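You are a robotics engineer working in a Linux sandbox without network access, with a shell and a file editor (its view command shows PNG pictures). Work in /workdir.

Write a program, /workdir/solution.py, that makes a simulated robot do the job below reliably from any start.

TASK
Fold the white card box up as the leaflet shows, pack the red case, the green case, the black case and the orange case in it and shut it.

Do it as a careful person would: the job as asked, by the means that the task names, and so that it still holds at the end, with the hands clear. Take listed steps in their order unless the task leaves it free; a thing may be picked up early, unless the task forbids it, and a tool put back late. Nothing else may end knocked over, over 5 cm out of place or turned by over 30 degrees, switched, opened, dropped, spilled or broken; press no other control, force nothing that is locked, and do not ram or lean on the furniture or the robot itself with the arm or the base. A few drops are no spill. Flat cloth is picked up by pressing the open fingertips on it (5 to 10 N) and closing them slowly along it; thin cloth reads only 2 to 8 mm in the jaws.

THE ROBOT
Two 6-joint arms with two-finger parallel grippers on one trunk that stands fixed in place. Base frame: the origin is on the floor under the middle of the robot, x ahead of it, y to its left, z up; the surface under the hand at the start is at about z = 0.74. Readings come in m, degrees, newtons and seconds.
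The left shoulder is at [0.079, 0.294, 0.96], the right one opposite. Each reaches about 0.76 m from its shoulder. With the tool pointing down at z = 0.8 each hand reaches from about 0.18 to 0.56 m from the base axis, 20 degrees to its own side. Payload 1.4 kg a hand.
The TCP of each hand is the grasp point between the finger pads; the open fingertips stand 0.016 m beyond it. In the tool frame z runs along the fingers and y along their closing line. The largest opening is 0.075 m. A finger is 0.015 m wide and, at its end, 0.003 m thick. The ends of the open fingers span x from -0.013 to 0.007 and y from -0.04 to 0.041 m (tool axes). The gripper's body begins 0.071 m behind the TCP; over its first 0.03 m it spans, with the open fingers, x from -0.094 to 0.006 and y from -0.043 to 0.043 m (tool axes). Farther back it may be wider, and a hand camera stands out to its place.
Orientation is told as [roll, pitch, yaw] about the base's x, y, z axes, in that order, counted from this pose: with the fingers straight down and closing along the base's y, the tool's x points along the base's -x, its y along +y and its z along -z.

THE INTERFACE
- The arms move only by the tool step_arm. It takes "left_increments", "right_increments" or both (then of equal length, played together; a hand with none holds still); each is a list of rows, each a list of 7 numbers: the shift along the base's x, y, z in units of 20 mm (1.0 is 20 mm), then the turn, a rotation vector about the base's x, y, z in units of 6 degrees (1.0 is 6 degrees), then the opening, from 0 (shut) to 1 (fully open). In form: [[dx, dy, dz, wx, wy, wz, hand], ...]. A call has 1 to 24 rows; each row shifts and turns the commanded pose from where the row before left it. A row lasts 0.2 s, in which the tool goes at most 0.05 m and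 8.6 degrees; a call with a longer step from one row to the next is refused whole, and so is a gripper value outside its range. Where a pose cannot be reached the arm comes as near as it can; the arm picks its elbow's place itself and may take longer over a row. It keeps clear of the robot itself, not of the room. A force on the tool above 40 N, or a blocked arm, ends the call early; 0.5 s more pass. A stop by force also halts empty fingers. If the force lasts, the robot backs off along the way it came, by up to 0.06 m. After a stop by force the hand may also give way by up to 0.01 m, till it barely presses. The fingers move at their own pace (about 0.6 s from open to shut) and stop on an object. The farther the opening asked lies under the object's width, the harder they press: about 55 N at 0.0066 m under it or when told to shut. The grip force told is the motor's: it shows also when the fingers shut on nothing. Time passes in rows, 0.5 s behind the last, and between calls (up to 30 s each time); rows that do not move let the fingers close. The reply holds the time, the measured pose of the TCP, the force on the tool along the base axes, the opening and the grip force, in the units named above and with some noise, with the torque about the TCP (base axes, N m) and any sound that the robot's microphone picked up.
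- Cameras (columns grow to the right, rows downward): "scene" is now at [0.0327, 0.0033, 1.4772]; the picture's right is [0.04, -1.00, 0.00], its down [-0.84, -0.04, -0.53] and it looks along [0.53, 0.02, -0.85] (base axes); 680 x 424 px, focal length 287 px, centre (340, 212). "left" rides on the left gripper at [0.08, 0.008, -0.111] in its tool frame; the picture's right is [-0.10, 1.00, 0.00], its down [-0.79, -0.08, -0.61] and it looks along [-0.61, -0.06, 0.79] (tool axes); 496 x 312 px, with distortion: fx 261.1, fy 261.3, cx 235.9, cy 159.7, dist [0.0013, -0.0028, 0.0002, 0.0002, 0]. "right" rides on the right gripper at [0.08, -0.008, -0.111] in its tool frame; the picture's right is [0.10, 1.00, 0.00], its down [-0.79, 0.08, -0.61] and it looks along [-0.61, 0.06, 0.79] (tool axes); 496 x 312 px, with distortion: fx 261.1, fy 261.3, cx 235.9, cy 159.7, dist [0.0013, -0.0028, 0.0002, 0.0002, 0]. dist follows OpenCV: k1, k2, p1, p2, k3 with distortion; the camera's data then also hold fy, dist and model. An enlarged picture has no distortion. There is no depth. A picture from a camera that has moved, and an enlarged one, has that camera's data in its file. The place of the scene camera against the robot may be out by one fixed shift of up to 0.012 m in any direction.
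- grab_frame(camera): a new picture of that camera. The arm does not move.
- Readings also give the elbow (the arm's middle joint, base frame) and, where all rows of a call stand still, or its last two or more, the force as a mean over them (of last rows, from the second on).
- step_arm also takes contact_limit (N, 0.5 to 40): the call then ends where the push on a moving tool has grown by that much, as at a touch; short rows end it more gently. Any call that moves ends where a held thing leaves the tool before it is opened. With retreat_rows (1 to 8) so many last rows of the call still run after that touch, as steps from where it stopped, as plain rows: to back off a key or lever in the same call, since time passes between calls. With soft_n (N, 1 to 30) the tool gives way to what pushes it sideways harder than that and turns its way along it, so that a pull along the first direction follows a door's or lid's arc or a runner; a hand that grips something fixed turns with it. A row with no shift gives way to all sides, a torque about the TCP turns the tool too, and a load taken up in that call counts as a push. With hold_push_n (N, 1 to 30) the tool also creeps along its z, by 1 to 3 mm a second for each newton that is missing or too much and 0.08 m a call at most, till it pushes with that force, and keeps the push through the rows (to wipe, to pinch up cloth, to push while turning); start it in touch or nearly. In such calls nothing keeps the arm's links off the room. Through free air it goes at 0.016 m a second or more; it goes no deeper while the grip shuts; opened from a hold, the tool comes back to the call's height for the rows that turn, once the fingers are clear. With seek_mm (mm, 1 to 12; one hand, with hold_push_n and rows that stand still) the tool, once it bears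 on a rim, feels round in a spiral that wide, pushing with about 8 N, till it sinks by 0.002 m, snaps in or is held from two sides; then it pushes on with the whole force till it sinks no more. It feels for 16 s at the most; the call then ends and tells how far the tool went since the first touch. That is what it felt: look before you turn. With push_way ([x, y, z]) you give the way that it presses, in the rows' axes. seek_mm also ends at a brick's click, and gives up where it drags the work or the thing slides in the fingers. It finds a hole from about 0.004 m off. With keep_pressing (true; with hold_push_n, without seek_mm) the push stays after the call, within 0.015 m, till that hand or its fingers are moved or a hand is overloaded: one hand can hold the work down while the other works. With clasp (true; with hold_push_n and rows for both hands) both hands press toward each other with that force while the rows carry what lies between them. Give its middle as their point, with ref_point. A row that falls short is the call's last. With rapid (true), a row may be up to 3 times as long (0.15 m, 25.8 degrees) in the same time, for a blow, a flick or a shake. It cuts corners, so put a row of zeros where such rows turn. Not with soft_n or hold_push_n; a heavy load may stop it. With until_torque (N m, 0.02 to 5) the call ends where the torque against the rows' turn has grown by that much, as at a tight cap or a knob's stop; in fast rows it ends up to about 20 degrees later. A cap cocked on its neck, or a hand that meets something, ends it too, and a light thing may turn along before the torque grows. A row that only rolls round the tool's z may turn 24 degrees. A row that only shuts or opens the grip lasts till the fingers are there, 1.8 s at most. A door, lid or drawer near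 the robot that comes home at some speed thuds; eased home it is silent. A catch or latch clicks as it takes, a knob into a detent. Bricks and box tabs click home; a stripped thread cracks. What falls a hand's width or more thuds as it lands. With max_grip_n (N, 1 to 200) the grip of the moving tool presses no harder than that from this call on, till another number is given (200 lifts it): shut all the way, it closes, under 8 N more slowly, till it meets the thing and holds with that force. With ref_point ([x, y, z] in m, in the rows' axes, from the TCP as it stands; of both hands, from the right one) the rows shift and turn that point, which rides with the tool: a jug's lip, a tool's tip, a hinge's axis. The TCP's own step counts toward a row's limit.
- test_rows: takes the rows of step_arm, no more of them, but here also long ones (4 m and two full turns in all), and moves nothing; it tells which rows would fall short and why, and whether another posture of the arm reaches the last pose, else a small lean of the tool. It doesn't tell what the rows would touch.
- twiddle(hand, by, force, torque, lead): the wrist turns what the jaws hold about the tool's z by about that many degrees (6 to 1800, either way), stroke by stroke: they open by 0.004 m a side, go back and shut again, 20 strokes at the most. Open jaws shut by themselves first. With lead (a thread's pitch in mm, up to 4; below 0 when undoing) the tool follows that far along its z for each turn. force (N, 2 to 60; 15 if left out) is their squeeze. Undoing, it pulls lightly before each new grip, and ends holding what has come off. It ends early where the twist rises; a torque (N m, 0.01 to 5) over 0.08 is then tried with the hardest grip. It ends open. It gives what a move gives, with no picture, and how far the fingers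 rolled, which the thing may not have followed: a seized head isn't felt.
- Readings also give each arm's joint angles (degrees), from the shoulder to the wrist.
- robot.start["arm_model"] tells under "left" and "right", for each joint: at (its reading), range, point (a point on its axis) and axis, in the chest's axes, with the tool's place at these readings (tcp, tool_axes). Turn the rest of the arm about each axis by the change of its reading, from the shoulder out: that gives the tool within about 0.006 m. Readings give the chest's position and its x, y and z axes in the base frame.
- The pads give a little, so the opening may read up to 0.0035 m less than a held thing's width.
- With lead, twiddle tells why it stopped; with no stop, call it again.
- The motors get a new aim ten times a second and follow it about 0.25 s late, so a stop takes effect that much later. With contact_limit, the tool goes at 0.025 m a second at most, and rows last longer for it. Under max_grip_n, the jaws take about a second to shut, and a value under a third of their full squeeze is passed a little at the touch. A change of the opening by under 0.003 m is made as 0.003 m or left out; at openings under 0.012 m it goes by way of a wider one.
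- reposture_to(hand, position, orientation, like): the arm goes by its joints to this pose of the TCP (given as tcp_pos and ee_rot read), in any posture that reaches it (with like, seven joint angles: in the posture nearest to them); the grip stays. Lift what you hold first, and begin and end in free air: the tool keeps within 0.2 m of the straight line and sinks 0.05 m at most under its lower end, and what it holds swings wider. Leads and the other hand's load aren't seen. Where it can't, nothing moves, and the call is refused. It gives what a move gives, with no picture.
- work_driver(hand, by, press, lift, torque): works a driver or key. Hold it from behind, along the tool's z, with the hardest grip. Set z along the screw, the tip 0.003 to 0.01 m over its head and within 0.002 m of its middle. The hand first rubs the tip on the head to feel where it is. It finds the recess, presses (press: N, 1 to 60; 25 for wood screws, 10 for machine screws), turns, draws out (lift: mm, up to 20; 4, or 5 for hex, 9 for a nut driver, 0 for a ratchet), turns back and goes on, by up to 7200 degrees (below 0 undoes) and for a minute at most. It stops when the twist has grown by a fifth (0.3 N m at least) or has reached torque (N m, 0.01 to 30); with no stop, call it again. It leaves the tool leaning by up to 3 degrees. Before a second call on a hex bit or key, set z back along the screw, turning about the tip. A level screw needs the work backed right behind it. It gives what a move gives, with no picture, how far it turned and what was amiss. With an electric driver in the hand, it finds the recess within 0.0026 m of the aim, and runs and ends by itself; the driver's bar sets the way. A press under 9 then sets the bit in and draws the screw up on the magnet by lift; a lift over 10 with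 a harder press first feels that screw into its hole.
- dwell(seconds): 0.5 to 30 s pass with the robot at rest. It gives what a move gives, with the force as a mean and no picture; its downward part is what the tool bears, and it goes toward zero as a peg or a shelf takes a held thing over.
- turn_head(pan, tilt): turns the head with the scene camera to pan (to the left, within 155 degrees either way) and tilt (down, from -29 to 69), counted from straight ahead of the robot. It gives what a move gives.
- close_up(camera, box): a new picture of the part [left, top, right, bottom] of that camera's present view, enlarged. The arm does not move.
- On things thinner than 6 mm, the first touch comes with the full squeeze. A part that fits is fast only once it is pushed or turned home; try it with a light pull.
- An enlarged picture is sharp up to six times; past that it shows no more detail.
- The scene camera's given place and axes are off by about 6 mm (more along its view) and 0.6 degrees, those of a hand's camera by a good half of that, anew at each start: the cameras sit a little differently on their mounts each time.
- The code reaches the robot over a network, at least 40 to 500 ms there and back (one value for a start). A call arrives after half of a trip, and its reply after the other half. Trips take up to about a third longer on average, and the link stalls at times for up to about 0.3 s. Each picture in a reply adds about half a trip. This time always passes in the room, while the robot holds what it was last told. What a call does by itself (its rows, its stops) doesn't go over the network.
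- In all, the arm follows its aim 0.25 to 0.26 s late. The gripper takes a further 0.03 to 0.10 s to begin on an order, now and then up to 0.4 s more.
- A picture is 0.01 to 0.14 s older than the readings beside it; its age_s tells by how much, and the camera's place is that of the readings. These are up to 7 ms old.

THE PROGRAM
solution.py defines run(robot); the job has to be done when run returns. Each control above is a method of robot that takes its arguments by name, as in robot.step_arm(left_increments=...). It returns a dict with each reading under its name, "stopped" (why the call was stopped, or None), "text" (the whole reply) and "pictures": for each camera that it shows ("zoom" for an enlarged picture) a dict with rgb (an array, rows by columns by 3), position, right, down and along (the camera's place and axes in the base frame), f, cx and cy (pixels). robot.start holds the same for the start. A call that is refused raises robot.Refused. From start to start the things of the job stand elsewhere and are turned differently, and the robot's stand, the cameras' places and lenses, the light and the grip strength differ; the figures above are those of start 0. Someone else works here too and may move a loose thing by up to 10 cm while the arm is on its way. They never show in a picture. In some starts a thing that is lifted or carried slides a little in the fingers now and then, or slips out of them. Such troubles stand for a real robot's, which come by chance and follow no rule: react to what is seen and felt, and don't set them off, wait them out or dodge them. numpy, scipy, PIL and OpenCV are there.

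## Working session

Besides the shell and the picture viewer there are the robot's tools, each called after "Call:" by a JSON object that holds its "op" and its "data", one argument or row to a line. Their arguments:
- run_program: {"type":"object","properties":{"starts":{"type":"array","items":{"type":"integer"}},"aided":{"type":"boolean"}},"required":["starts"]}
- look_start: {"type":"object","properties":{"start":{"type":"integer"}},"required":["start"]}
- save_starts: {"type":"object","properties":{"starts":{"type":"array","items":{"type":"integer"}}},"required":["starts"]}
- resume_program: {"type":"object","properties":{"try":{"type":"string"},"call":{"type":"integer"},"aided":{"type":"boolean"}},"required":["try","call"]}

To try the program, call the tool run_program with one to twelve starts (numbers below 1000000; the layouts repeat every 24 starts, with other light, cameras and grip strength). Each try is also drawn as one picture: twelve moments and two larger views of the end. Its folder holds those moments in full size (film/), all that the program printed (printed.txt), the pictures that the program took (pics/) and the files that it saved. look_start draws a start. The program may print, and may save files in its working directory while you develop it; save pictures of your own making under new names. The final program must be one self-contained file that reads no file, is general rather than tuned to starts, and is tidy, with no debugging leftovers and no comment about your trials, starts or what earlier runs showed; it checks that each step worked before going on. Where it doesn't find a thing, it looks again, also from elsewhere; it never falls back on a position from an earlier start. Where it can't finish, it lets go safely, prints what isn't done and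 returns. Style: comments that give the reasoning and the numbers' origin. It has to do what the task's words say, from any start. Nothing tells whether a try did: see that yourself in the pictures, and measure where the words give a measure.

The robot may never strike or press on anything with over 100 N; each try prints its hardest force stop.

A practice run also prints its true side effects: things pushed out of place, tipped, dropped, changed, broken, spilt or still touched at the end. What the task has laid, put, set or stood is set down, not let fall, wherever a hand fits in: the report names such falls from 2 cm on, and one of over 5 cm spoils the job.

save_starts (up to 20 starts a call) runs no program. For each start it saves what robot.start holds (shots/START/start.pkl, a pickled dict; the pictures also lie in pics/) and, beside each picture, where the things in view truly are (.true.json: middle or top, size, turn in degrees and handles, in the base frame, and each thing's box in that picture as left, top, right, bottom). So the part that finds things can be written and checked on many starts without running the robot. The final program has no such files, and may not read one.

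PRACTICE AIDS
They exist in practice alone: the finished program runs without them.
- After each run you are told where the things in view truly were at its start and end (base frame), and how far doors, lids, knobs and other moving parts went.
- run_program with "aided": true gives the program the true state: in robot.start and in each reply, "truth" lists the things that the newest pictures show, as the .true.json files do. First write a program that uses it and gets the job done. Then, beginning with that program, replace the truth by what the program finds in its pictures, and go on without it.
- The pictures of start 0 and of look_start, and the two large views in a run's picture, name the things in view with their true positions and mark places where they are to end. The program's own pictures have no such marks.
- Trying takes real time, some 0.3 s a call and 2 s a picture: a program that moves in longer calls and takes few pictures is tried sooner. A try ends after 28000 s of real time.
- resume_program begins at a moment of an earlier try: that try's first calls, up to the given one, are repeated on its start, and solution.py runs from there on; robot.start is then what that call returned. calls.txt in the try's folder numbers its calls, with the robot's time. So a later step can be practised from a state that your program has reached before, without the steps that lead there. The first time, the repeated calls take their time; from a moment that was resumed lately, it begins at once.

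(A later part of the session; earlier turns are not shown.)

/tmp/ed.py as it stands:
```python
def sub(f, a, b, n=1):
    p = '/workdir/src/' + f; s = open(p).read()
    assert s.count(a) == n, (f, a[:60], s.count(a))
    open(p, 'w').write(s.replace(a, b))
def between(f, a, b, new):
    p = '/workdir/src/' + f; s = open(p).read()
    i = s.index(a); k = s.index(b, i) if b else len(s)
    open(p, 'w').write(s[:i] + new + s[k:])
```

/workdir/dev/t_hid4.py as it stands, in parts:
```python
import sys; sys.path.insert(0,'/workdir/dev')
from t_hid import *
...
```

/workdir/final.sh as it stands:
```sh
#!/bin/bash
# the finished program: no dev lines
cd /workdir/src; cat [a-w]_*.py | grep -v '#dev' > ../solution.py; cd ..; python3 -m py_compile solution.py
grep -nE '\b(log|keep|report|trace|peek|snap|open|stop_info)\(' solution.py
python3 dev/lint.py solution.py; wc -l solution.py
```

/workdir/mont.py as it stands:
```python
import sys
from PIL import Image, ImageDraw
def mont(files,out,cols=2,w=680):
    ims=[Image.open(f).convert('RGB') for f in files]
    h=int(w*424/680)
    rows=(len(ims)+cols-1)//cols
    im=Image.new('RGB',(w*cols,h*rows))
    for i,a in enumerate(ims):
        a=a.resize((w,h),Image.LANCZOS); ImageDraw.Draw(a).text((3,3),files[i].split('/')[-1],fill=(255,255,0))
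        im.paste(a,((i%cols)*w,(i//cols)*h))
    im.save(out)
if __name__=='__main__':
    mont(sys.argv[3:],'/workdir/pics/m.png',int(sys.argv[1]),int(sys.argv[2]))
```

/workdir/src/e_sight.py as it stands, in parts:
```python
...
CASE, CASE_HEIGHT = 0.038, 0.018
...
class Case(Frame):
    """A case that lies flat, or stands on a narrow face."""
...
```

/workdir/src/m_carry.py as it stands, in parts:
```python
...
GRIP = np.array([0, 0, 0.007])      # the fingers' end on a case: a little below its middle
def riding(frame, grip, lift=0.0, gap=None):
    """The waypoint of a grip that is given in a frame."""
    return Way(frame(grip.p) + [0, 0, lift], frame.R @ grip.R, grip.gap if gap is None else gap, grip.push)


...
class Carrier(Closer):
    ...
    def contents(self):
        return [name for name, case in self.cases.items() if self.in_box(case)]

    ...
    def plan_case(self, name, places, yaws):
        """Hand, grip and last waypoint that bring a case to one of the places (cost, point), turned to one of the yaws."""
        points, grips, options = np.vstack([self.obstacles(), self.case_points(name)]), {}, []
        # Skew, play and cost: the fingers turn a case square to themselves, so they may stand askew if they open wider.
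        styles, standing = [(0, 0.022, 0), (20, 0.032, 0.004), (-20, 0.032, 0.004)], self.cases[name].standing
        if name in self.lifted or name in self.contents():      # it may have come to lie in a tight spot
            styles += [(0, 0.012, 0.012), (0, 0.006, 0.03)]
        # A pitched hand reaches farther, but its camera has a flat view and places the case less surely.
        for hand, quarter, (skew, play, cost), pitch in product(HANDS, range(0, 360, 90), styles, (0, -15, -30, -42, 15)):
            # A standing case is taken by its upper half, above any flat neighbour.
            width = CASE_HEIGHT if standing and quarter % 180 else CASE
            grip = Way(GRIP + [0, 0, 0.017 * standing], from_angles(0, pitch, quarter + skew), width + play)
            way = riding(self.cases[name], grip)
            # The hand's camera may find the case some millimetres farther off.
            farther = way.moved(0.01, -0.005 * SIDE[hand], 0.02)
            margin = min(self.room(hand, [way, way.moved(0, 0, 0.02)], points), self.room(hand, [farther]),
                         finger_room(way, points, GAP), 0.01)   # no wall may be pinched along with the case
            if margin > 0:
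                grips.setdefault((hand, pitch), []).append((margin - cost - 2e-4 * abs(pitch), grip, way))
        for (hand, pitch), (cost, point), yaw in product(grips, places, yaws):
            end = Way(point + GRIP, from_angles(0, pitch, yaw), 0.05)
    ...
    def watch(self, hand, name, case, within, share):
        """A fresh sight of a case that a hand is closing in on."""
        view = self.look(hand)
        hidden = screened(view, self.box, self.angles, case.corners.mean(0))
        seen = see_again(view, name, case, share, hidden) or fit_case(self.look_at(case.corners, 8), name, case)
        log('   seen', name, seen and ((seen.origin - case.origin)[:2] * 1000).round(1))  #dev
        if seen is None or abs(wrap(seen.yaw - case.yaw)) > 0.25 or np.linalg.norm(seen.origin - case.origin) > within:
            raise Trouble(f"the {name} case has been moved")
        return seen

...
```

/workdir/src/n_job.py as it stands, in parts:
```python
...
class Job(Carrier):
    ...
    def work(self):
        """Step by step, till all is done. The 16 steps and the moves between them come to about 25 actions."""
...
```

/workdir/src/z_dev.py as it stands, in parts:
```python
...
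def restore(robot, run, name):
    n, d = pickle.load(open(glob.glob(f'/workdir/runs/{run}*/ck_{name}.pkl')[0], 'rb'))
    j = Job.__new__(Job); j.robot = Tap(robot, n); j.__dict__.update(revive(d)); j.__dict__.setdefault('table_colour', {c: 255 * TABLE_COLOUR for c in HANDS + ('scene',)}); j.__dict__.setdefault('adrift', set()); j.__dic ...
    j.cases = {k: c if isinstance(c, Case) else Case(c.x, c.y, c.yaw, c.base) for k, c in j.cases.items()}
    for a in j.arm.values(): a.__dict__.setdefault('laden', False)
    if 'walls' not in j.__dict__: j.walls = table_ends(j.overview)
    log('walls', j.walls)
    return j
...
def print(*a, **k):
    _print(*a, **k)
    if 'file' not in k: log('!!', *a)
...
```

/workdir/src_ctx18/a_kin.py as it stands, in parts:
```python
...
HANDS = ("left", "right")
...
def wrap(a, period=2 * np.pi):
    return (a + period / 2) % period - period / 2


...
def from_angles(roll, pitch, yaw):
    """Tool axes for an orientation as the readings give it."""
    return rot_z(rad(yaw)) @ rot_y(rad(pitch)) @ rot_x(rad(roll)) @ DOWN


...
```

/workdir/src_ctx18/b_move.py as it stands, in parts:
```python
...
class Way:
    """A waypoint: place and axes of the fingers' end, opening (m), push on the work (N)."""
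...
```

```bash
cd /workdir && for s in 0 1; do echo == $s; L=$(grep -n 'DROP green' runs/155_start$s/log.txt | head -1 | cut -d: -f1); sed -n "$((L)),$((L+48))p" runs/155_start$s/log.txt | grep -v 'fall short' | cut -c1-150; done
```

```text
== 0
  DROP green [119. -74.  53.]
!! Trying again: practice drop
 s25 (0.3818, 0.0292, 90.5) [ 1.8 -0.8 -0.5] [0.   0.04] fw=90 wt=90 iw=90 flap=46/50 ls=90 lfe=90 lbe=88 lw=92 rs=90 rfe=90 rbe=89 rw=93
    fit green  (0.4678, 0.1415, 11.0) 0.18
    fit green standing (0.4609, 0.1401, -5.2) 0.18
    fit green standing (0.4610, 0.1402, -7.0) 0.18
   TRUE red [33. 34. 12.] tilt 0 seen [29. 30. 12.]
   TRUE green [110. -77.  22.] tilt 38 seen [110. -80.  19.]
P24 call 764 t 1139 cpu 62: ['green'] 1
  MOVE green left from [110. -80.   0.] standing to [ 29. -30.  10.] gripR [  0.   0. -90.]
    share 0.79
    fit green standing (0.4589, 0.1402, 99.2) 0.18
   seen green [-2.   0.1]
!! Trying again: the green case has been moved
 s26 (0.3818, 0.0292, 90.5) [ 1.8 -0.8 -0.5] [0.   0.04] fw=90 wt=90 iw=90 flap=46/50 ls=90 lfe=90 lbe=88 lw=92 rs=90 rfe=90 rbe=89 rw=93
    fit green  (0.4678, 0.1415, 11.2) 0.18
    fit green standing (0.4609, 0.1402, -6.2) 0.18
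    fit green standing (0.4609, 0.1402, -5.6) 0.18
   TRUE red [33. 34. 12.] tilt 0 seen [29. 30. 12.]
   TRUE green [110. -77.  22.] tilt 38 seen [112. -87.   9.]
P25 call 780 t 1160 cpu 64: ['green'] 2
  MOVE green left from [112. -87.   0.]  to [ 29. -30.  10.] gripR [ -0.  15. -20.]
    share 0.7
    fit green  (0.4823, 0.1312, 11.9) 0.09
   seen green [ 14.5 -10.4]
!! Trying again: the green case has been moved
 s27 (0.3818, 0.0292, 90.5) [ 1.8 -0.8 -0.5] [0.   0.04] fw=90 wt=90 iw=90 flap=46/50 ls=90 lfe=90 lbe=88 lw=92 rs=90 rfe=90 rbe=89 rw=93
    fit green  (0.4678, 0.1415, 11.2) 0.18
    fit green standing (0.4609, 0.1402, -5.6) 0.18
    fit green standing (0.4610, 0.1402, -6.4) 0.18
   TRUE red [33. 34. 12.] tilt 0 seen [29. 30. 12.]
   TRUE green [110. -77.  22.] tilt 38 seen [110. -80.  19.]
P26 call 794 t 1176 cpu 65: ['green'] 3
  MOVE green left from [110. -80.   0.] standing to [ 29. -30.  10.] gripR [ 0.  0. 90.]
    share 0.81
    fit green standing (0.4584, 0.1400, 98.5) 0.19
   seen green [-2.6 -0.3]
!! Trying again: the green case has been moved
 s28 (0.3818, 0.0292, 90.5) [ 1.8 -0.8 -0.5] [0.   0.04] fw=90 wt=90 iw=90 flap=46/50 ls=90 lfe=90 lbe=88 lw=92 rs=90 rfe=90 rbe=89 rw=93
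    fit green  (0.4678, 0.1415, 10.9) 0.18
    fit green standing (0.4610, 0.1402, -5.2) 0.18
    fit green standing (0.4610, 0.1402, -5.4) 0.18
   TRUE red [33. 34. 12.] tilt 0 seen [29. 30. 12.]
   TRUE green [110. -77.  22.] tilt 38 seen [112. -87.   9.]
P27 call 810 t 1196 cpu 67: ['green'] 4
  MOVE green left from [112. -87.   0.]  to [ 29. -30.  10.] gripR [ -0.  15. -20.]
    share 0.68
    fit green  (0.4827, 0.1315, 11.7) 0.1
   seen green [ 14.9 -10. ]
== 1
  DROP green [ 56. -41.  59.]
!! Trying again: practice drop
 s21 (0.4243, 0.0224, 89.0) [0.3 0.4 0. ] [0. 0.] fw=90 wt=90 iw=90 flap=55/57 ls=90 lfe=90 lbe=91 lw=97 rs=90 rfe=90 rbe=92 rw=98
    fit green  (0.4299, 0.0805, -0.4) 0.29
    fit green standing (0.4240, 0.0796, 3.1) 0.16
    fit green standing (0.4239, 0.0795, 3.9) 0.16
   TRUE green [57.  0. 21.] tilt 145 seen [57.  1. 22.]
P20 call 699 t 1292 cpu 51: ['green'] 1
  MOVE green left from [57.  1.  3.] standing to [ 29. -30.  10.] gripR [  0.   0. -90.]
    share 0.92
    fit green standing (0.4251, 0.0808, 97.8) 0.26
   seen green [0. 0.]
    share 0.86
    fit green standing (0.4253, 0.0819, 104.9) 0.2
   seen green [1.4 2.4]
!! Trying again: the green case has been moved
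 s22 (0.4243, 0.0224, 89.1) [0.3 0.4 0.1] [0. 0.] fw=90 wt=90 iw=90 flap=55/57 ls=90 lfe=90 lbe=91 lw=97 rs=90 rfe=90 rbe=92 rw=98
    fit green  (0.4301, 0.0806, -0.2) 0.28
    fit green standing (0.4238, 0.0795, 3.6) 0.16
    fit green standing (0.4239, 0.0795, 3.3) 0.16
   TRUE green [57.  0. 21.] tilt 145 seen [57.  1. 22.]
P21 call 715 t 1315 cpu 53: ['green'] 2
  MOVE green left from [57.  1.  3.] standing to [ 29. -30.  10.] gripR [  0.   0. -90.]
    share 0.93
    fit green standing (0.4254, 0.0809, 101.4) 0.26
   seen green [0. 0.]
    share 0.92
    fit green standing (0.4258, 0.0811, 104.0) 0.2
   seen green [1.9 1.6]
!! Trying again: the green case has been moved
 s23 (0.4243, 0.0224, 89.0) [0.3 0.4 0. ] [0. 0.] fw=90 wt=90 iw=90 flap=55/57 ls=90 lfe=90 lbe=91 lw=97 rs=90 rfe=90 rbe=92 rw=98
    fit green  (0.4301, 0.0805, -0.4) 0.28
    fit green standing (0.4240, 0.0796, 3.2) 0.16
    fit green standing (0.4239, 0.0794, 3.7) 0.16
   TRUE green [57.  0. 21.] tilt 145 seen [57.  1. 22.]
P22 call 734 t 1343 cpu 54: ['green'] 3
  MOVE green left from [57.  1.  3.] standing to [ 29. -30.  10.] gripR [  0.   0. -90.]
    share 0.94
    fit green standing (0.4258, 0.0806, 100.3) 0.27
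   seen green [0. 0.]
    share 0.83
    fit green standing (0.4264, 0.0836, 102.8) 0.21
   seen green [2.6 4.2]
!! Trying again: the green case has been moved
 s24 (0.4243, 0.0223, 89.0) [0.3 0.3 0. ] [0. 0.] fw=90 wt=90 iw=90 flap=54/57 ls=90 lfe=90 lbe=91 lw=97 rs=90 rfe=90 rbe=92 rw=99
    fit green  (0.4302, 0.0806, 0.1) 0.28
    fit green standing (0.4238, 0.0795, 3.6) 0.16
    fit green standing (0.4239, 0.0795, 3.6) 0.16
   TRUE green [57.  0. 21.] tilt 145 seen [57.  1. 22.]
```

```bash
cd /workdir && cat > /tmp/e5.py <<'E'
import sys; sys.path.insert(0,'/workdir/dev')
from ed import *
between('m_carry.py','        # Skew, play and cost','            way = riding(self.cases[name], grip)','''        # Skew, opening and cost: the fingers turn a case square to themselves, so they may stand askew if they open wider.
        styles, standing = [(0, 0.06, 0), (20, 0.07, 0.004), (-20, 0.07, 0.004)], self.cases[name].standing
        if name in self.lifted or name in self.contents():      # it may have come to lie in a tight spot
            styles += [(0, 0.05, 0.012), (0, 0.044, 0.03), (0, 0.03, 0.035)]
        # A pitched hand reaches farther, but its camera has a flat view and places the case less surely.
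        for hand, quarter, (skew, gap, cost), pitch in product(HANDS, range(0, 360, 90), styles, (0, -15, -30, -42, 15)):
            if gap < (CASE_HEIGHT if standing and quarter % 180 else CASE):
                continue
            # A standing case is taken by its upper half, above any flat neighbour.
            grip = Way(GRIP + [0, 0, 0.017 * standing], from_angles(0, pitch, quarter + skew), gap)
''')
sub('m_carry.py','''        if seen is None or abs(wrap(''','''        if seen and name in self.lifted:    # a fallen case may lean, and then its outline tells little of its turn
            seen = Case(seen.x, seen.y, case.yaw, case.base, case.standing)
        if seen is None or abs(wrap(''')
E
python3 /tmp/e5.py && cat > src/x1.py <<'E'
def run(robot):
    t = robot.start['time']
    j = restore(robot, *(('155_start0/', 24) if t < 1200 else ('155_start1/', 20)))
    try: j.work()
    except Trouble as t: print('gave up', t)
E
sed -i "s#/workdir/runs/{run}\*/ck_#/workdir/runs/{run}/ck_#" src/z_dev.py; ./mk.sh x1
```

```text
(no output)
```

Call:
{"op": "resume_program", "data": {
  "try": "155_start0",
  "call": 764,
  "aided": true
}}

```text
start 0: the program ran to its end; ended at 1312 s after 113 calls; force stops 0; side effects: red case was let fall 5 cm into its place; picture: runs/156_start0/film.png
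truly, at the start (base frame, m): white card box middle [0.471, 0.06, 0.741], turned 78.0 degrees; red case middle [0.391, 0.29, 0.749], turned 112.0 degrees; white card box inside top [0.469, 0.061, 0.743], turned 78.0 degrees; green case middle [0.471, 0.317, 0.749], turned -115.0 degrees; black case middle [0.466, -0.195, 0.749], turned -148.0 degrees; orange case middle [0.369, -0.135, 0.749], turned -36.0 degrees; white card box right lid wing middle [0.33, 0.189, 0.741], turned to 0.0 degrees (shut 90.0, open 0.0); pressure plate middle [0.325, -0.45, 0.744], turned -90.0 degrees; thumb nut middle [0.34, -0.565, 0.747], turned -90.0 degrees; white card box right back ear middle [0.411, 0.183, 0.741], turned to 0.0 degrees (shut 90.0, open 0.0); mould clamp middle [0.46, -0.45, 0.776], turned -90.0 degrees; white card box lid middle [0.313, 0.093, 0.741], turned to -0.0 degrees (shut 90.0, open 0.0); pink mould half middle [0.43, -0.595, 0.748], turned -90.0 degrees; stout brass core middle [0.34, -0.34, 0.751], turned -90.0 degrees; thumb nut middle [0.34, -0.63, 0.747], turned -90.0 degrees; white card box back wall middle [0.389, 0.077, 0.741], turned to -0.0 degrees (shut 90.0, open 0.0)
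truly, at the end (base frame, m): white card box middle [0.381, 0.029, 0.741], turned 0.0 degrees; white card box inside top [0.381, 0.031, 0.743], turned 0.0 degrees; green case middle [0.406, 0.064, 0.752], turned -172.0 degrees; stout brass core middle [0.34, -0.34, 0.751], turned -90.0 degrees; pressure plate middle [0.325, -0.45, 0.744], turned -90.0 degrees; slim brass core middle [0.34, -0.28, 0.751], turned -90.0 degrees; thumb nut middle [0.34, -0.565, 0.747], turned -90.0 degrees; yellow mould half middle [0.43, -0.31, 0.748], turned -90.0 degrees; mould clamp middle [0.46, -0.45, 0.776], turned -90.0 degrees; thumb nut middle [0.34, -0.63, 0.747], turned -90.0 degrees; brass sprue bush middle [0.52, -0.31, 0.762], turned -90.0 degrees; pink mould half middle [0.43, -0.595, 0.748], turned -90.0 degrees; bush block middle [0.52, -0.31, 0.75], turned -90.0 degrees; white card box left back ear middle [0.318, 0.087, 0.763], turned to 89.4 degrees (shut 90.0, open 0.0); white card box back wall middle [0.38, 0.092, 0.763], turned to 87.3 degrees (shut 90.0, open 0.0); white card box right back ear middle [0.442, 0.088, 0.763], turned to 89.4 degrees (shut 90.0, open 0.0)
truly, parts that move: white card box right lid wing turns from 90 (shut) to 0 (open) degrees: 0 at the start, 0 to 172 on the way, 91.5 at the end; white card box right back ear turns from 90 (shut) to 0 (open) degrees: 0 at the start, 0 to 172 on the way, 89.4 at the end; white card box lid turns from 90 (shut) to 0 (open) degrees: -0 at the start, -0 to 96 on the way, 95.9 at the end; white card box back wall turns from 90 (shut) to 0 (open) degrees: -0 at the start, -0.5 to 90.6 on the way, 87.3 at the end; white card box right side turns from 90 (shut) to 0 (open) degrees: 0 at the start, 0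 to 133.3 on the way, 89.7 at the end; white card box lid flap turns from 90 (shut) to 0 (open) degrees: 0 at the start, 0 to 113.7 on the way, 83.5 at the end; white card box left back ear turns from 90 (shut) to 0 (open) degrees: 0 at the start, 0 to 172 on the way, 89.4 at the end; white card box left lid wing turns from 90 (shut) to 0 (open) degrees: 0 at the start, 0 to 172 on the way, 89.3 at the end
```

Call:
{"op": "resume_program", "data": {
  "try": "155_start1",
  "call": 699,
  "aided": true
}}

```text
start 1: the program ran to its end; ended at 1512 s after 107 calls; force stops 0; side effects: red case was let fall 5 cm into its place; picture: runs/157_start1/film.png
truly, at the start (base frame, m): white card box middle [0.43, 0.041, 0.741], turned -80.0 degrees; red case middle [0.338, 0.214, 0.749], turned 14.0 degrees; white card box inside top [0.432, 0.041, 0.743], turned -80.0 degrees; green case middle [0.409, 0.305, 0.749], turned -96.0 degrees; black case middle [0.335, -0.193, 0.749], turned -61.0 degrees; orange case middle [0.5, -0.164, 0.749], turned 130.0 degrees; white card box left front ear middle [0.327, 0.132, 0.741], turned to -0.0 degrees (shut 90.0, open 0.0); white card box left side middle [0.411, 0.147, 0.741], turned to 0.0 degrees (shut 90.0, open 0.0); white card box left back ear middle [0.492, 0.162, 0.741], turned to 0.0 degrees (shut 90.0, open 0.0); white card box front wall middle [0.348, 0.026, 0.741], turned to -0.0 degrees (shut 90.0, open 0.0); white card box wall top middle [0.324, 0.021, 0.741], turned to -0.0 degrees (shut 90.0, open 0.0); white card box inner wall middle [0.3, 0.017, 0.741], turned to 0.0 degrees (shut 90.0, open 0.0); white card box right front ear middle [0.366, -0.081, 0.741], turned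 to -0.0 degrees (shut 90.0, open 0.0); white card box back wall middle [0.512, 0.056, 0.741], turned to -0.0 degrees (shut 90.0, open 0.0); white card box left lid wing middle [0.574, 0.167, 0.741], turned to 0.0 degrees (shut 90.0, open 0.0); white card box right side middle [0.45, -0.066, 0.741], turned to 0.0 degrees (shut 90.0, open 0.0)
truly, at the end (base frame, m): white card box middle [0.424, 0.021, 0.741], turned -1.0 degrees; red case middle [0.392, 0.053, 0.752], turned 3.0 degrees; white card box inside top [0.424, 0.023, 0.743], turned -1.0 degrees; green case middle [0.454, 0.052, 0.752], turned 178.0 degrees; pressure plate middle [0.375, -0.45, 0.744], turned -90.0 degrees; stout brass core middle [0.39, -0.34, 0.751], turned -90.0 degrees; slim brass core middle [0.39, -0.28, 0.751], turned -90.0 degrees; thumb nut middle [0.39, -0.565, 0.747], turned -90.0 degrees; yellow mould half middle [0.48, -0.31, 0.748], turned -90.0 degrees; mould clamp middle [0.51, -0.45, 0.776], turned -90.0 degrees; thumb nut middle [0.39, -0.63, 0.747], turned -90.0 degrees; pink mould half middle [0.48, -0.595, 0.748], turned -90.0 degrees; brass sprue bush middle [0.57, -0.31, 0.762], turned -90.0 degrees; bush block middle [0.57, -0.31, 0.75], turned -90.0 degrees; white card box left back ear middle [0.363, 0.081, 0.763], turned to 89.4 degrees (shut 90.0, open 0.0); white card box back wall middle [0.425, 0.084, 0.763], turned to 87.3 degrees (shut 90.0, open 0.0)
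truly, parts that move: white card box left front ear turns from 90 (shut) to 0 (open) degrees: -0 at the start, -0 to 135.7 on the way, 89.5 at the end; white card box left side turns from 90 (shut) to 0 (open) degrees: 0 at the start, 0 to 134.1 on the way, 89.7 at the end; white card box left back ear turns from 90 (shut) to 0 (open) degrees: 0 at the start, 0 to 172 on the way, 89.4 at the end; white card box front wall turns from 90 (shut) to 0 (open) degrees: -0 at the start, -0 to 91 on the way, 89.3 at the end; white card box wall top turns from 90 (shut) to 0 (open) degrees: -0 at the start, -0 to 97.9 on the way, 93.9 at the end; white card box inner wall turns from 90 (shut) to 0 (open) degrees: 0 at the start, 0 to 108.7 on the way, 85.2 at the end; white card box right front ear turns from 90 (shut) to 0 (open) degrees: -0 at the start, -0 to 139.7 on the way, 89.5 at the end; white card box back wall turns from 90 (shut) to 0 (open) degrees: -0 at the start, -0.1 to 90.6 on the way, 87.3 at the end
```

```bash
cd /workdir && F=""; for r in 156_start0 157_start1; do F="$F $(ls runs/$r/pics/*_zoom.png | sort -V | tail -3 | head -1) $(ls runs/$r/pics/*_zoom.png | sort -V | tail -1)"; done; python3 mont.py 4 400 $F; ./final.sh; awk 'length>130' solution.py | wc -l
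```

```text
unused globals ['facets']
unused attributes []
unknown self attributes ['CELL', 'REACH', 'RISE', 'SPAN', 'TILT']
long lines 0
2616 solution.py
0
```

View /workdir/pics/m.png

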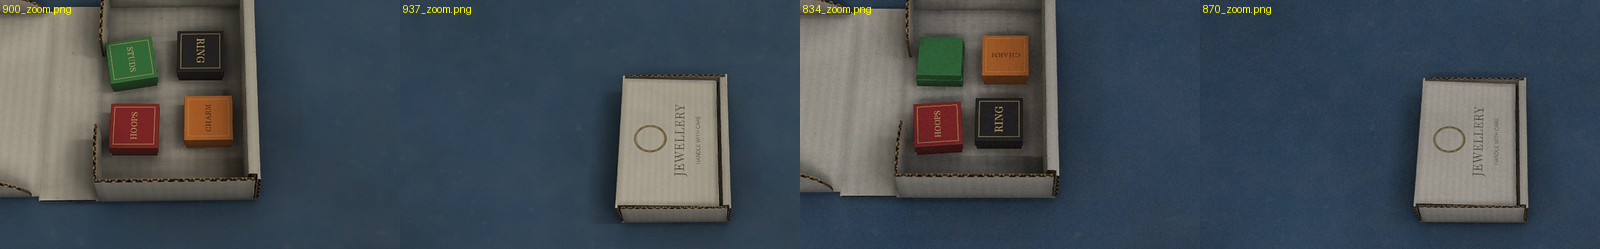

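```bash
cd /workdir && diff final_149.py solution.py | grep '^>' | cut -c3- | sed -n 28,140p; rm -rf src_ctx19; cp -r src src_ctx19; cp solution.py final_158.py
```

```text
def see_again(view, name, case, least, hidden=False):
    Where a wall or a finger spoils its outline, it will do that the least share of its top has its colour or is hidden.
    uv = view.pixel(case.corners[0] + grid @ (case.corners[[1, 3]] - case.corners[0]))
    hidden = ndi.map_coordinates(np.zeros(view.rgb.shape[:2]) + hidden, uv.T[::-1], order=0)
    share = np.maximum(likeness(view.colour(uv[None]), view.table_colour, name, 0.25), hidden).mean()
def finger_room(way, points, stroke=0.0):
    """About how far the nearest of these points is from the hand, by the gripper's given sizes.

    With a stroke, the space that each finger sweeps in shutting by so much counts too.
    """
    finger = np.max([z, x - 0.007, (-0.005 - back - x) * 0.7, -0.09 - x, y - thickness, -y - stroke], axis=0)
        self.sought = {}                            # cases as they seemed to lie, from a hand's approach till its grip
        self.lifted = set()                         # cases that have been taken up and not yet set down
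    def contents(self):
        return [name for name, case in self.cases.items() if self.in_box(case)]

        """The cases still to be packed, those that are in the box already first.

        One that has fallen in, or may lean on a better placed one, is laid anew, but three times at most.
        """
            free = all(gap_between(self.cases[name], self.cases[better]) > 0.002 for better in done)
            if (free and name not in self.lifted) or self.tries[name] > 3:
        return sorted((name for name in SHARES if name not in done), key=lambda name: name not in self.contents())
        # Skew, opening and cost: the fingers turn a case square to themselves, so they may stand askew if they open wider.
        styles, standing = [(0, 0.06, 0), (20, 0.07, 0.004), (-20, 0.07, 0.004)], self.cases[name].standing
        if name in self.lifted or name in self.contents():      # it may have come to lie in a tight spot
            styles += [(0, 0.05, 0.012), (0, 0.044, 0.03), (0, 0.03, 0.035)]
        for hand, quarter, (skew, gap, cost), pitch in product(HANDS, range(0, 360, 90), styles, (0, -15, -30, -42, 15)):
            if gap < (CASE_HEIGHT if standing and quarter % 180 else CASE):
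                continue
            # A standing case is taken by its upper half, above any flat neighbour.
            grip = Way(GRIP + [0, 0, 0.017 * standing], from_angles(0, pitch, quarter + skew), gap)
            margin = min(self.room(hand, [way, way.moved(0, 0, 0.02)], points), self.room(hand, [farther]),
                         finger_room(way, points, GAP), 0.01)   # no wall may be pinched along with the case
                grips.setdefault((hand, pitch), []).append((margin - cost - 2e-4 * abs(pitch), grip, way))
        view = self.look(hand)
        hidden = screened(view, self.box, self.angles, case.corners.mean(0))
        seen = see_again(view, name, case, share, hidden) or fit_case(self.look_at(case.corners, 8), name, case)
        if seen and name in self.lifted:    # a fallen case may lean, and then its outline tells little of its turn
            seen = Case(seen.x, seen.y, case.yaw, case.base, case.standing)
        self.sought[name] = case
        del self.sought[name]
        self.lifted.add(name)
        self.lifted.remove(name)
        If the case is hemmed in, its neighbours come out for a while, one after another.
            name = max(set(self.contents()) - {name}, key=self.off_slot)
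            nearest = sorted(self.contents(), key=lambda beside: gap_between(self.cases[name], self.cases[beside]))
            self.set_aside(nearest[(self.tries[name] - 1) % len(nearest)] if name in nearest else name, NOTHING, NOTHING)
    def case_at(self, name, point, limit):
        """A close look at a patch of the case's colour. Gives the case, flat or standing, if its misfit is under the limit."""
        guesses = [Case(*point[:2], rad(yaw), CARD * on_card, standing) for yaw, standing in ((0, False), (0, True), (90, True))]
        view = self.look_at(guesses[0].corners, 12)
        hidden = screened(view, self.box, self.angles, guesses[0].corners.mean(0))
        matches = [match_case(view, name, guess, hidden) for guess in guesses]
        options = [(2 - wrong - self.doubt(name, case), case) for wrong, case in matches if wrong < limit]
        return best_of(options)[0] if options else None

    def doubt(self, name, case):
        """What counts against a case beyond its misfit: from some sides, a standing and a flat one have the same outline.

        The flat one is likelier, unless it would reach under a wall. Neither is likely where a hand has just sought it in vain.
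        """
        sought = self.sought.get(name)
        in_vain = sought is not None and sought.standing == case.standing and np.linalg.norm(sought.origin - case.origin) < 0.004
        cramped = distances(case.origin, self.box(standing_edges(self.angles)))[0] < CASE / 2 - 0.003
        return (0.07 if case.standing else 0.3 * cramped) + 0.4 * in_vain

    def patches(self, name):
        """Where the case's colour shows, view by view, and the misfit to allow there.

        The box gets a close and lenient look: a case that has slipped may lie in its shade or lean on a wall.
        """
        for view in self.views():
            yield search_case(view, name, self.around.front), CLEAN_FIT
            if view is self.overview:
                close = self.look_at(self.box(extent(self.angles)), 20)
                yield search_case(close, name, self.around.front, 0.85), 2 * CLEAN_FIT
        for points, limit in self.patches(name):
            seen = known
                seen = seen or self.case_at(name, point, limit)
```

Call:
{"op": "run_program", "data": {
  "starts": [1036,1037,1038,1039,1040,1041,1042,1043,1044,1045,1046,1047]
}}

```text
start 1036: the program ran to its end; ended at 1486 s after 769 calls; force stops 0; side effects: none; picture: runs/158_start1036/film.png
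truly, at the start (base frame, m): white card box middle [0.44, -0.077, 0.741], turned -63.0 degrees; red case middle [0.349, 0.073, 0.749], turned -159.0 degrees; white card box inside top [0.442, -0.077, 0.743], turned -63.0 degrees; green case middle [0.417, 0.125, 0.749], turned 104.0 degrees; black case middle [0.444, -0.27, 0.749], turned 17.0 degrees; orange case middle [0.523, -0.335, 0.749], turned -118.0 degrees; white card box inner wall middle [0.322, -0.138, 0.741], turned to 0.0 degrees (shut 90.0, open 0.0); white card box wall top middle [0.344, -0.127, 0.741], turned to -0.0 degrees (shut 90.0, open 0.0); white card box right front ear middle [0.414, -0.212, 0.741], turned to -0.0 degrees (shut 90.0, open 0.0); white card box front wall middle [0.366, -0.115, 0.741], turned to -0.0 degrees (shut 90.0, open 0.0); white card box left front ear middle [0.315, -0.02, 0.741], turned to -0.0 degrees (shut 90.0, open 0.0); white card box left side middle [0.391, 0.019, 0.741], turned to 0.0 degrees (shut 90.0, open 0.0); white card box right side middle [0.49, -0.174, 0.741], turned to 0.0 degrees (shut 90.0, open 0.0); slim brass core middle [0.39, -0.38, 0.751], turned -90.0 degrees; white card box left back ear middle [0.465, 0.056, 0.741], turned to 0.0 degrees (shut 90.0, open 0.0); white card box right back ear middle [0.563, -0.136, 0.741], turned to 0.0 degrees (shut 90.0, open 0.0)
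truly, at the end (base frame, m): white card box middle [0.42, 0.022, 0.741], turned -2.0 degrees; red case middle [0.393, 0.051, 0.752], turned 178.0 degrees; white card box inside top [0.42, 0.023, 0.743], turned -2.0 degrees; green case middle [0.451, 0.048, 0.752], turned 88.0 degrees; slim brass core middle [0.39, -0.38, 0.751], turned -90.0 degrees; stout brass core middle [0.39, -0.44, 0.751], turned -90.0 degrees; pressure plate middle [0.375, -0.55, 0.744], turned -90.0 degrees; yellow mould half middle [0.48, -0.41, 0.748], turned -90.0 degrees; mould clamp middle [0.51, -0.55, 0.776], turned -90.0 degrees; brass sprue bush middle [0.57, -0.41, 0.762], turned -90.0 degrees; thumb nut middle [0.39, -0.665, 0.747], turned -90.0 degrees; bush block middle [0.57, -0.41, 0.75], turned -90.0 degrees; white card box left back ear middle [0.36, 0.082, 0.763], turned to 89.3 degrees (shut 90.0, open 0.0); white card box back wall middle [0.422, 0.084, 0.763], turned to 87.3 degrees (shut 90.0, open 0.0); thumb nut middle [0.39, -0.73, 0.747], turned -90.0 degrees; pink mould half middle [0.48, -0.695, 0.748], turned -90.0 degrees
truly, parts that move: white card box inner wall turns from 90 (shut) to 0 (open) degrees: 0 at the start, 0 to 108.8 on the way, 85.1 at the end; white card box wall top turns from 90 (shut) to 0 (open) degrees: -0 at the start, -0 to 97.8 on the way, 94 at the end; white card box right front ear turns from 90 (shut) to 0 (open) degrees: -0 at the start, -0 to 142.1 on the way, 89.5 at the end; white card box front wall turns from 90 (shut) to 0 (open) degrees: -0 at the start, -0 to 90.6 on the way, 89.3 at the end; white card box left front ear turns from 90 (shut) to 0 (open) degrees: -0 at the start, -0.3 to 135.7 on the way, 89.5 at the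 end; white card box left side turns from 90 (shut) to 0 (open) degrees: 0 at the start, 0 to 134.3 on the way, 89.7 at the end; white card box right side turns from 90 (shut) to 0 (open) degrees: 0 at the start, 0 to 129.4 on the way, 89.7 at the end; white card box left back ear turns from 90 (shut) to 0 (open) degrees: 0 at the start, -0.3 to 172 on the way, 89.3 at the end
Trying again: a move was cut short: stopped in row 14 (left hand): the held thing left the tool; the commanded pose is now the measured one
The box is folded, packed and shut.

start 1037: the program ran to its end; ended at 1247 s after 819 calls; force stops 1, the hardest at 40 N; side effects: none; picture: runs/158_start1037/film.png
truly, at the start (base frame, m): white card box middle [0.405, 0.007, 0.741], turned -101.0 degrees; red case middle [0.381, 0.198, 0.749], turned -165.0 degrees; white card box inside top [0.407, 0.006, 0.743], turned -101.0 degrees; green case middle [0.512, 0.246, 0.749], turned -146.0 degrees; black case middle [0.454, -0.258, 0.749], turned -124.0 degrees; orange case middle [0.418, -0.162, 0.749], turned 21.0 degrees; white card box left front ear middle [0.341, 0.128, 0.741], turned to -0.0 degrees (shut 90.0, open 0.0); white card box left side middle [0.425, 0.113, 0.741], turned to 0.0 degrees (shut 90.0, open 0.0); white card box front wall middle [0.323, 0.022, 0.741], turned to -0.0 degrees (shut 90.0, open 0.0); white card box wall top middle [0.299, 0.026, 0.741], turned to -0.0 degrees (shut 90.0, open 0.0); white card box inner wall middle [0.275, 0.031, 0.741], turned to 0.0 degrees (shut 90.0, open 0.0); white card box left back ear middle [0.506, 0.098, 0.741], turned to 0.0 degrees (shut 90.0, open 0.0); white card box right front ear middle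 [0.302, -0.084, 0.741], turned to -0.0 degrees (shut 90.0, open 0.0); white card box back wall middle [0.487, -0.009, 0.741], turned to -0.0 degrees (shut 90.0, open 0.0); white card box right side middle [0.385, -0.1, 0.741], turned to 0.0 degrees (shut 90.0, open 0.0); white card box left lid wing middle [0.584, 0.073, 0.741], turned to 0.0 degrees (shut 90.0, open 0.0)
truly, at the end (base frame, m): white card box middle [0.398, 0.016, 0.741], turned -3.0 degrees; red case middle [0.37, 0.047, 0.752], turned 177.0 degrees; white card box inside top [0.398, 0.018, 0.743], turned -3.0 degrees; green case middle [0.428, 0.042, 0.752], turned 177.0 degrees; stout brass core middle [0.34, -0.39, 0.751], turned -90.0 degrees; slim brass core middle [0.34, -0.33, 0.751], turned -90.0 degrees; pressure plate middle [0.325, -0.5, 0.744], turned -90.0 degrees; yellow mould half middle [0.43, -0.36, 0.748], turned -90.0 degrees; mould clamp middle [0.46, -0.5, 0.776], turned -90.0 degrees; thumb nut middle [0.34, -0.615, 0.747], turned -90.0 degrees; brass sprue bush middle [0.52, -0.36, 0.762], turned -90.0 degrees; bush block middle [0.52, -0.36, 0.75], turned -90.0 degrees; thumb nut middle [0.34, -0.68, 0.747], turned -90.0 degrees; pink mould half middle [0.43, -0.645, 0.748], turned -90.0 degrees; white card box left back ear middle [0.339, 0.078, 0.763], turned to 89.3 degrees (shut 90.0, open 0.0); white card box back wall middle [0.401, 0.079, 0.763], turned to 87.3 degrees (shut 90.0, open 0.0)
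truly, parts that move: white card box left front ear turns from 90 (shut) to 0 (open) degrees: -0 at the start, -0 to 142.7 on the way, 89.5 at the end; white card box left side turns from 90 (shut) to 0 (open) degrees: 0 at the start, 0 to 134.1 on the way, 89.7 at the end; white card box front wall turns from 90 (shut) to 0 (open) degrees: -0 at the start, -0 to 92.2 on the way, 89.3 at the end; white card box wall top turns from 90 (shut) to 0 (open) degrees: -0 at the start, -0 to 97 on the way, 94 at the end; white card box inner wall turns from 90 (shut) to 0 (open) degrees: 0 at the start, 0 to 108.8 on the way, 85.2 at the end; white card box left back ear turns from 90 (shut) to 0 (open) degrees: 0 at the start, 0 to 172 on the way, 89.3 at the end; white card box right front ear turns from 90 (shut) to 0 (open) degrees: -0 at the start, -0 to 141.2 on the way, 89.5 at the end; white card box back wall turns from 90 (shut) to 0 (open) degrees: -0 at the start, -0.5 to 90.6 on the way, 87.3 at the end
Trying again: a move was cut short: stopped in row 14 (right hand): the force on the tool passed its limit at 40 N (the readings are from after the stop); the commanded pose is now the measured one
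The box is folded, packed and shut.

start 1038: the program ran to its end; ended at 1183 s after 796 calls; force stops 0; side effects: none; picture: runs/158_start1038/film.png
truly, at the start (base frame, m): white card box middle [0.385, 0.01, 0.741], turned -116.0 degrees; red case middle [0.24, 0.2, 0.749], turned -63.0 degrees; white card box inside top [0.387, 0.009, 0.743], turned -116.0 degrees; green case middle [0.502, 0.263, 0.749], turned 145.0 degrees; black case middle [0.341, -0.274, 0.749], turned 121.0 degrees; orange case middle [0.313, -0.19, 0.749], turned 151.0 degrees; white card box left front ear middle [0.355, 0.144, 0.741], turned to -0.0 degrees (shut 90.0, open 0.0); white card box right side middle [0.339, -0.088, 0.741], turned to 0.0 degrees (shut 90.0, open 0.0); white card box right front ear middle [0.262, -0.051, 0.741], turned to -0.0 degrees (shut 90.0, open 0.0); white card box right back ear middle [0.413, -0.123, 0.741], turned to 0.0 degrees (shut 90.0, open 0.0); white card box left side middle [0.432, 0.107, 0.741], turned to 0.0 degrees (shut 90.0, open 0.0); white card box wall top middle [0.288, 0.056, 0.741], turned to -0.0 degrees (shut 90.0, open 0.0); white card box inner wall middle [0.266, 0.067, 0.741], turned to 0.0 degrees (shut 90.0, open 0.0); white card box front wall middle [0.31, 0.046, 0.741], turned to -0.0 degrees (shut 90.0, open 0.0); white card box right lid wing middle [0.491, -0.149, 0.741], turned to 0.0 degrees (shut 90.0, open 0.0); slim brass core middle [0.29, -0.33, 0.751], turned -90.0 degrees
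truly, at the end (base frame, m): white card box middle [0.363, 0.016, 0.741], turned -2.0 degrees; red case middle [0.334, 0.046, 0.752], turned -92.0 degrees; white card box inside top [0.363, 0.018, 0.743], turned -2.0 degrees; green case middle [0.394, 0.041, 0.752], turned 88.0 degrees; stout brass core middle [0.29, -0.39, 0.751], turned -90.0 degrees; slim brass core middle [0.29, -0.33, 0.751], turned -90.0 degrees; pressure plate middle [0.275, -0.5, 0.744], turned -90.0 degrees; yellow mould half middle [0.38, -0.36, 0.748], turned -90.0 degrees; mould clamp middle [0.41, -0.5, 0.776], turned -90.0 degrees; brass sprue bush middle [0.47, -0.36, 0.762], turned -90.0 degrees; bush block middle [0.47, -0.36, 0.75], turned -90.0 degrees; thumb nut middle [0.29, -0.615, 0.747], turned -90.0 degrees; pink mould half middle [0.38, -0.645, 0.748], turned -90.0 degrees; thumb nut middle [0.29, -0.68, 0.747], turned -90.0 degrees; white card box left back ear middle [0.303, 0.077, 0.763], turned to 89.4 degrees (shut 90.0, open 0.0); white card box back wall middle [0.365, 0.079, 0.763], turned to 87.3 degrees (shut 90.0, open 0.0)
truly, parts that move: white card box left front ear turns from 90 (shut) to 0 (open) degrees: -0 at the start, -0 to 138.1 on the way, 89.5 at the end; white card box right side turns from 90 (shut) to 0 (open) degrees: 0 at the start, 0 to 134.5 on the way, 89.6 at the end; white card box right front ear turns from 90 (shut) to 0 (open) degrees: -0 at the start, -0.7 to 148.9 on the way, 89.5 at the end; white card box right back ear turns from 90 (shut) to 0 (open) degrees: 0 at the start, -0.7 to 172 on the way, 89.4 at the end; white card box left side turns from 90 (shut) to 0 (open) degrees: 0 at the start, 0 to 132.4 on the way, 89.5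 at the end; white card box wall top turns from 90 (shut) to 0 (open) degrees: -0 at the start, -0 to 97.9 on the way, 93 at the end; white card box inner wall turns from 90 (shut) to 0 (open) degrees: 0 at the start, 0 to 108.9 on the way, 86.1 at the end; white card box front wall turns from 90 (shut) to 0 (open) degrees: -0 at the start, -0 to 90.7 on the way, 89.3 at the end
Trying again: a move was cut short: stopped in row 1 (left hand): the arm was blocked; the commanded pose is now the measured one
The box is folded, packed and shut.

start 1039: the program ran to its end; ended at 1191 s after 728 calls; force stops 0; side effects: none; picture: runs/158_start1039/film.png
truly, at the start (base frame, m): white card box middle [0.456, -0.019, 0.741], turned -58.0 degrees; red case middle [0.42, 0.233, 0.749], turned -92.0 degrees; white card box inside top [0.458, -0.019, 0.743], turned -58.0 degrees; green case middle [0.505, 0.239, 0.749], turned 131.0 degrees; black case middle [0.48, -0.301, 0.749], turned -161.0 degrees; orange case middle [0.283, -0.281, 0.749], turned 86.0 degrees; white card box right front ear middle [0.44, -0.156, 0.741], turned to -0.0 degrees (shut 90.0, open 0.0); white card box inner wall middle [0.343, -0.089, 0.741], turned to 0.0 degrees (shut 90.0, open 0.0); white card box wall top middle [0.364, -0.076, 0.741], turned to -0.0 degrees (shut 90.0, open 0.0); white card box front wall middle [0.385, -0.063, 0.741], turned to -0.0 degrees (shut 90.0, open 0.0); slim brass core middle [0.34, -0.38, 0.751], turned -90.0 degrees; white card box right side middle [0.513, -0.112, 0.741], turned to 0.0 degrees (shut 90.0, open 0.0); yellow mould half middle [0.43, -0.41, 0.748], turned -90.0 degrees; stout brass core middle [0.34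, -0.44, 0.751], turned -90.0 degrees; white card box left front ear middle [0.327, 0.028, 0.741], turned to -0.0 degrees (shut 90.0, open 0.0); brass sprue bush middle [0.52, -0.41, 0.762], turned -90.0 degrees
truly, at the end (base frame, m): white card box middle [0.378, 0.018, 0.741], turned -1.0 degrees; red case middle [0.409, 0.046, 0.752], turned -92.0 degrees; white card box inside top [0.378, 0.02, 0.743], turned -1.0 degrees; green case middle [0.349, 0.048, 0.752], turned 89.0 degrees; slim brass core middle [0.34, -0.38, 0.751], turned -90.0 degrees; stout brass core middle [0.34, -0.44, 0.751], turned -90.0 degrees; yellow mould half middle [0.43, -0.41, 0.748], turned -90.0 degrees; pressure plate middle [0.325, -0.55, 0.744], turned -90.0 degrees; brass sprue bush middle [0.52, -0.41, 0.762], turned -90.0 degrees; mould clamp middle [0.46, -0.55, 0.776], turned -90.0 degrees; bush block middle [0.52, -0.41, 0.75], turned -90.0 degrees; thumb nut middle [0.34, -0.665, 0.747], turned -90.0 degrees; white card box left back ear middle [0.317, 0.078, 0.763], turned to 89.3 degrees (shut 90.0, open 0.0); white card box back wall middle [0.379, 0.08, 0.763], turned to 87.3 degrees (shut 90.0, open 0.0); pink mould half middle [0.43, -0.695, 0.748], turned -90.0 degrees; white card box right back ear middle [0.441, 0.075, 0.763], turned to 89.3 degrees (shut 90.0, open 0.0)
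truly, parts that move: white card box right front ear turns from 90 (shut) to 0 (open) degrees: -0 at the start, -0 to 142.9 on the way, 89.5 at the end; white card box inner wall turns from 90 (shut) to 0 (open) degrees: 0 at the start, 0 to 108.9 on the way, 85.4 at the end; white card box wall top turns from 90 (shut) to 0 (open) degrees: -0 at the start, -0 to 97.7 on the way, 93.7 at the end; white card box front wall turns from 90 (shut) to 0 (open) degrees: -0 at the start, -0 to 90.6 on the way, 89.3 at the end; white card box right side turns from 90 (shut) to 0 (open) degrees: 0 at the start, 0 to 134 on the way, 89.7 at the end; white card box left front ear turns from 90 (shut) to 0 (open) degrees: -0 at the start, -0 to 145.6 on the way, 89.5 at the end; white card box left back ear turns from 90 (shut) to 0 (open) degrees: 0 at the start, 0 to 172 on the way, 89.3 at the end; white card box left lid wing turns from 90 (shut) to 0 (open) degrees: 0 at the start, 0 to 172 on the way, 91.9 at the end
The box is folded, packed and shut.

start 1040: the program ran to its end; ended at 1234 s after 753 calls; force stops 0; side effects: none; picture: runs/158_start1040/film.png
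truly, at the start (base frame, m): white card box middle [0.382, 0.072, 0.741], turned -93.0 degrees; red case middle [0.432, 0.297, 0.749], turned 67.0 degrees; white card box inside top [0.384, 0.071, 0.743], turned -93.0 degrees; green case middle [0.444, 0.22, 0.749], turned 71.0 degrees; black case middle [0.492, -0.145, 0.749], turned 139.0 degrees; orange case middle [0.415, -0.168, 0.749], turned 15.0 degrees; white card box right front ear middle [0.292, -0.032, 0.741], turned to -0.0 degrees (shut 90.0, open 0.0); white card box left side middle [0.388, 0.18, 0.741], turned to 0.0 degrees (shut 90.0, open 0.0); white card box right side middle [0.377, -0.037, 0.741], turned to 0.0 degrees (shut 90.0, open 0.0); white card box left front ear middle [0.303, 0.184, 0.741], turned to -0.0 degrees (shut 90.0, open 0.0); white card box left back ear middle [0.47, 0.175, 0.741], turned to 0.0 degrees (shut 90.0, open 0.0); slim brass core middle [0.34, -0.28, 0.751], turned -90.0 degrees; white card box right back ear middle [0.46, -0.04, 0.741], turned to 0.0 degrees (shut 90.0, open 0.0); white card box front wall middle [0.299, 0.076, 0.741], turned to -0.0 degrees (shut 90.0, open 0.0); white card box wall top middle [0.274, 0.077, 0.741], turned to -0.0 degrees (shut 90.0, open 0.0); white card box inner wall middle [0.25, 0.078, 0.741], turned to 0.0 degrees (shut 90.0, open 0.0)
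truly, at the end (base frame, m): white card box middle [0.374, 0.009, 0.741], turned -2.0 degrees; red case middle [0.404, 0.038, 0.752], turned -2.0 degrees; white card box inside top [0.374, 0.011, 0.743], turned -2.0 degrees; green case middle [0.343, 0.041, 0.752], turned 87.0 degrees; black case middle [0.403, -0.012, 0.752], turned 177.0 degrees; stout brass core middle [0.34, -0.34, 0.751], turned -90.0 degrees; pressure plate middle [0.325, -0.45, 0.744], turned -90.0 degrees; slim brass core middle [0.34, -0.28, 0.751], turned -90.0 degrees; thumb nut middle [0.34, -0.565, 0.747], turned -90.0 degrees; yellow mould half middle [0.43, -0.31, 0.748], turned -90.0 degrees; mould clamp middle [0.46, -0.45, 0.776], turned -90.0 degrees; thumb nut middle [0.34, -0.63, 0.747], turned -90.0 degrees; brass sprue bush middle [0.52, -0.31, 0.762], turned -90.0 degrees; pink mould half middle [0.43, -0.595, 0.748], turned -90.0 degrees; bush block middle [0.52, -0.31, 0.75], turned -90.0 degrees; white card box left back ear middle [0.314, 0.07, 0.763], turned to 89.3 degrees (shut 90.0, open 0.0)
truly, parts that move: white card box right front ear turns from 90 (shut) to 0 (open) degrees: -0 at the start, -0.6 to 138.1 on the way, 89.5 at the end; white card box left side turns from 90 (shut) to 0 (open) degrees: 0 at the start, 0 to 133.8 on the way, 89.6 at the end; white card box right side turns from 90 (shut) to 0 (open) degrees: 0 at the start, 0 to 134.4 on the way, 89.7 at the end; white card box left front ear turns from 90 (shut) to 0 (open) degrees: -0 at the start, -0 to 138.7 on the way, 89.5 at the end; white card box left back ear turns from 90 (shut) to 0 (open) degrees: 0 at the start, 0 to 172 on the way, 89.3 at the end; white card box right back ear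 turns from 90 (shut) to 0 (open) degrees: 0 at the start, -0.5 to 172 on the way, 89.3 at the end; white card box front wall turns from 90 (shut) to 0 (open) degrees: -0 at the start, -0 to 90.6 on the way, 89.3 at the end; white card box wall top turns from 90 (shut) to 0 (open) degrees: -0 at the start, -0 to 97.8 on the way, 93.4 at the end
The box is folded, packed and shut.

start 1041: the program ran to its end; ended at 1174 s after 786 calls; force stops 0; side effects: none; picture: runs/158_start1041/film.png
truly, at the start (base frame, m): white card box middle [0.511, 0.047, 0.741], turned -67.0 degrees; red case middle [0.41, 0.266, 0.749], turned 153.0 degrees; white card box inside top [0.512, 0.048, 0.743], turned -67.0 degrees; green case middle [0.547, 0.305, 0.749], turned 119.0 degrees; black case middle [0.414, -0.133, 0.749], turned -78.0 degrees; orange case middle [0.642, -0.159, 0.749], turned -65.0 degrees; white card box left front ear middle [0.39, 0.112, 0.741], turned to -0.0 degrees (shut 90.0, open 0.0); white card box left side middle [0.468, 0.146, 0.741], turned to 0.0 degrees (shut 90.0, open 0.0); white card box inner wall middle [0.389, -0.005, 0.741], turned to 0.0 degrees (shut 90.0, open 0.0); white card box wall top middle [0.411, 0.004, 0.741], turned to -0.0 degrees (shut 90.0, open 0.0); white card box left back ear middle [0.544, 0.179, 0.741], turned to 0.0 degrees (shut 90.0, open 0.0); white card box right front ear middle [0.475, -0.086, 0.741], turned to -0.0 degrees (shut 90.0, open 0.0); white card box front wall middle [0.434, 0.014, 0.741], turned to -0.0 degrees (shut 90.0, open 0.0); slim brass core middle [0.44, -0.28, 0.751], turned -90.0 degrees; white card box left lid wing middle [0.623, 0.202, 0.741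], turned to 0.0 degrees (shut 90.0, open 0.0); stout brass core middle [0.44, -0.34, 0.751], turned -90.0 degrees
truly, at the end (base frame, m): white card box middle [0.42, 0.019, 0.741], turned -1.0 degrees; red case middle [0.389, 0.048, 0.752], turned 89.0 degrees; white card box inside top [0.42, 0.021, 0.743], turned -1.0 degrees; green case middle [0.447, 0.051, 0.752], turned 89.0 degrees; orange case middle [0.449, 0.003, 0.752], turned -1.0 degrees; pressure plate middle [0.425, -0.45, 0.744], turned -90.0 degrees; stout brass core middle [0.44, -0.34, 0.751], turned -90.0 degrees; slim brass core middle [0.44, -0.28, 0.751], turned -90.0 degrees; thumb nut middle [0.44, -0.565, 0.747], turned -90.0 degrees; yellow mould half middle [0.53, -0.31, 0.748], turned -90.0 degrees; thumb nut middle [0.44, -0.63, 0.747], turned -90.0 degrees; mould clamp middle [0.56, -0.45, 0.776], turned -90.0 degrees; white card box left back ear middle [0.359, 0.079, 0.763], turned to 89.3 degrees (shut 90.0, open 0.0); pink mould half middle [0.53, -0.595, 0.748], turned -90.0 degrees; white card box back wall middle [0.421, 0.082, 0.763], turned to 87.3 degrees (shut 90.0, open 0.0); brass sprue bush middle [0.62, -0.31, 0.762], turned -90.0 degrees
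truly, parts that move: white card box left front ear turns from 90 (shut) to 0 (open) degrees: -0 at the start, -0 to 137.7 on the way, 89.5 at the end; white card box left side turns from 90 (shut) to 0 (open) degrees: 0 at the start, 0 to 128.4 on the way, 89.7 at the end; white card box inner wall turns from 90 (shut) to 0 (open) degrees: 0 at the start, 0 to 109.3 on the way, 85.3 at the end; white card box wall top turns from 90 (shut) to 0 (open) degrees: -0 at the start, -0 to 97.4 on the way, 93.9 at the end; white card box left back ear turns from 90 (shut) to 0 (open) degrees: 0 at the start, 0 to 172 on the way, 89.3 at the end; white card box right front ear turns from 90 (shut) to 0 (open) degrees: -0 at the start, -0.3 to 139.4 on the way, 89.5 at the end; white card box front wall turns from 90 (shut) to 0 (open) degrees: -0 at the start, -0 to 90.8 on the way, 89.3 at the end; white card box left lid wing turns from 90 (shut) to 0 (open) degrees: 0 at the start, 0 to 172 on the way, 90.4 at the end
The box is folded, packed and shut.

start 1042: the program ran to its end; ended at 1327 s after 752 calls; force stops 0; side effects: none; picture: runs/158_start1042/film.png
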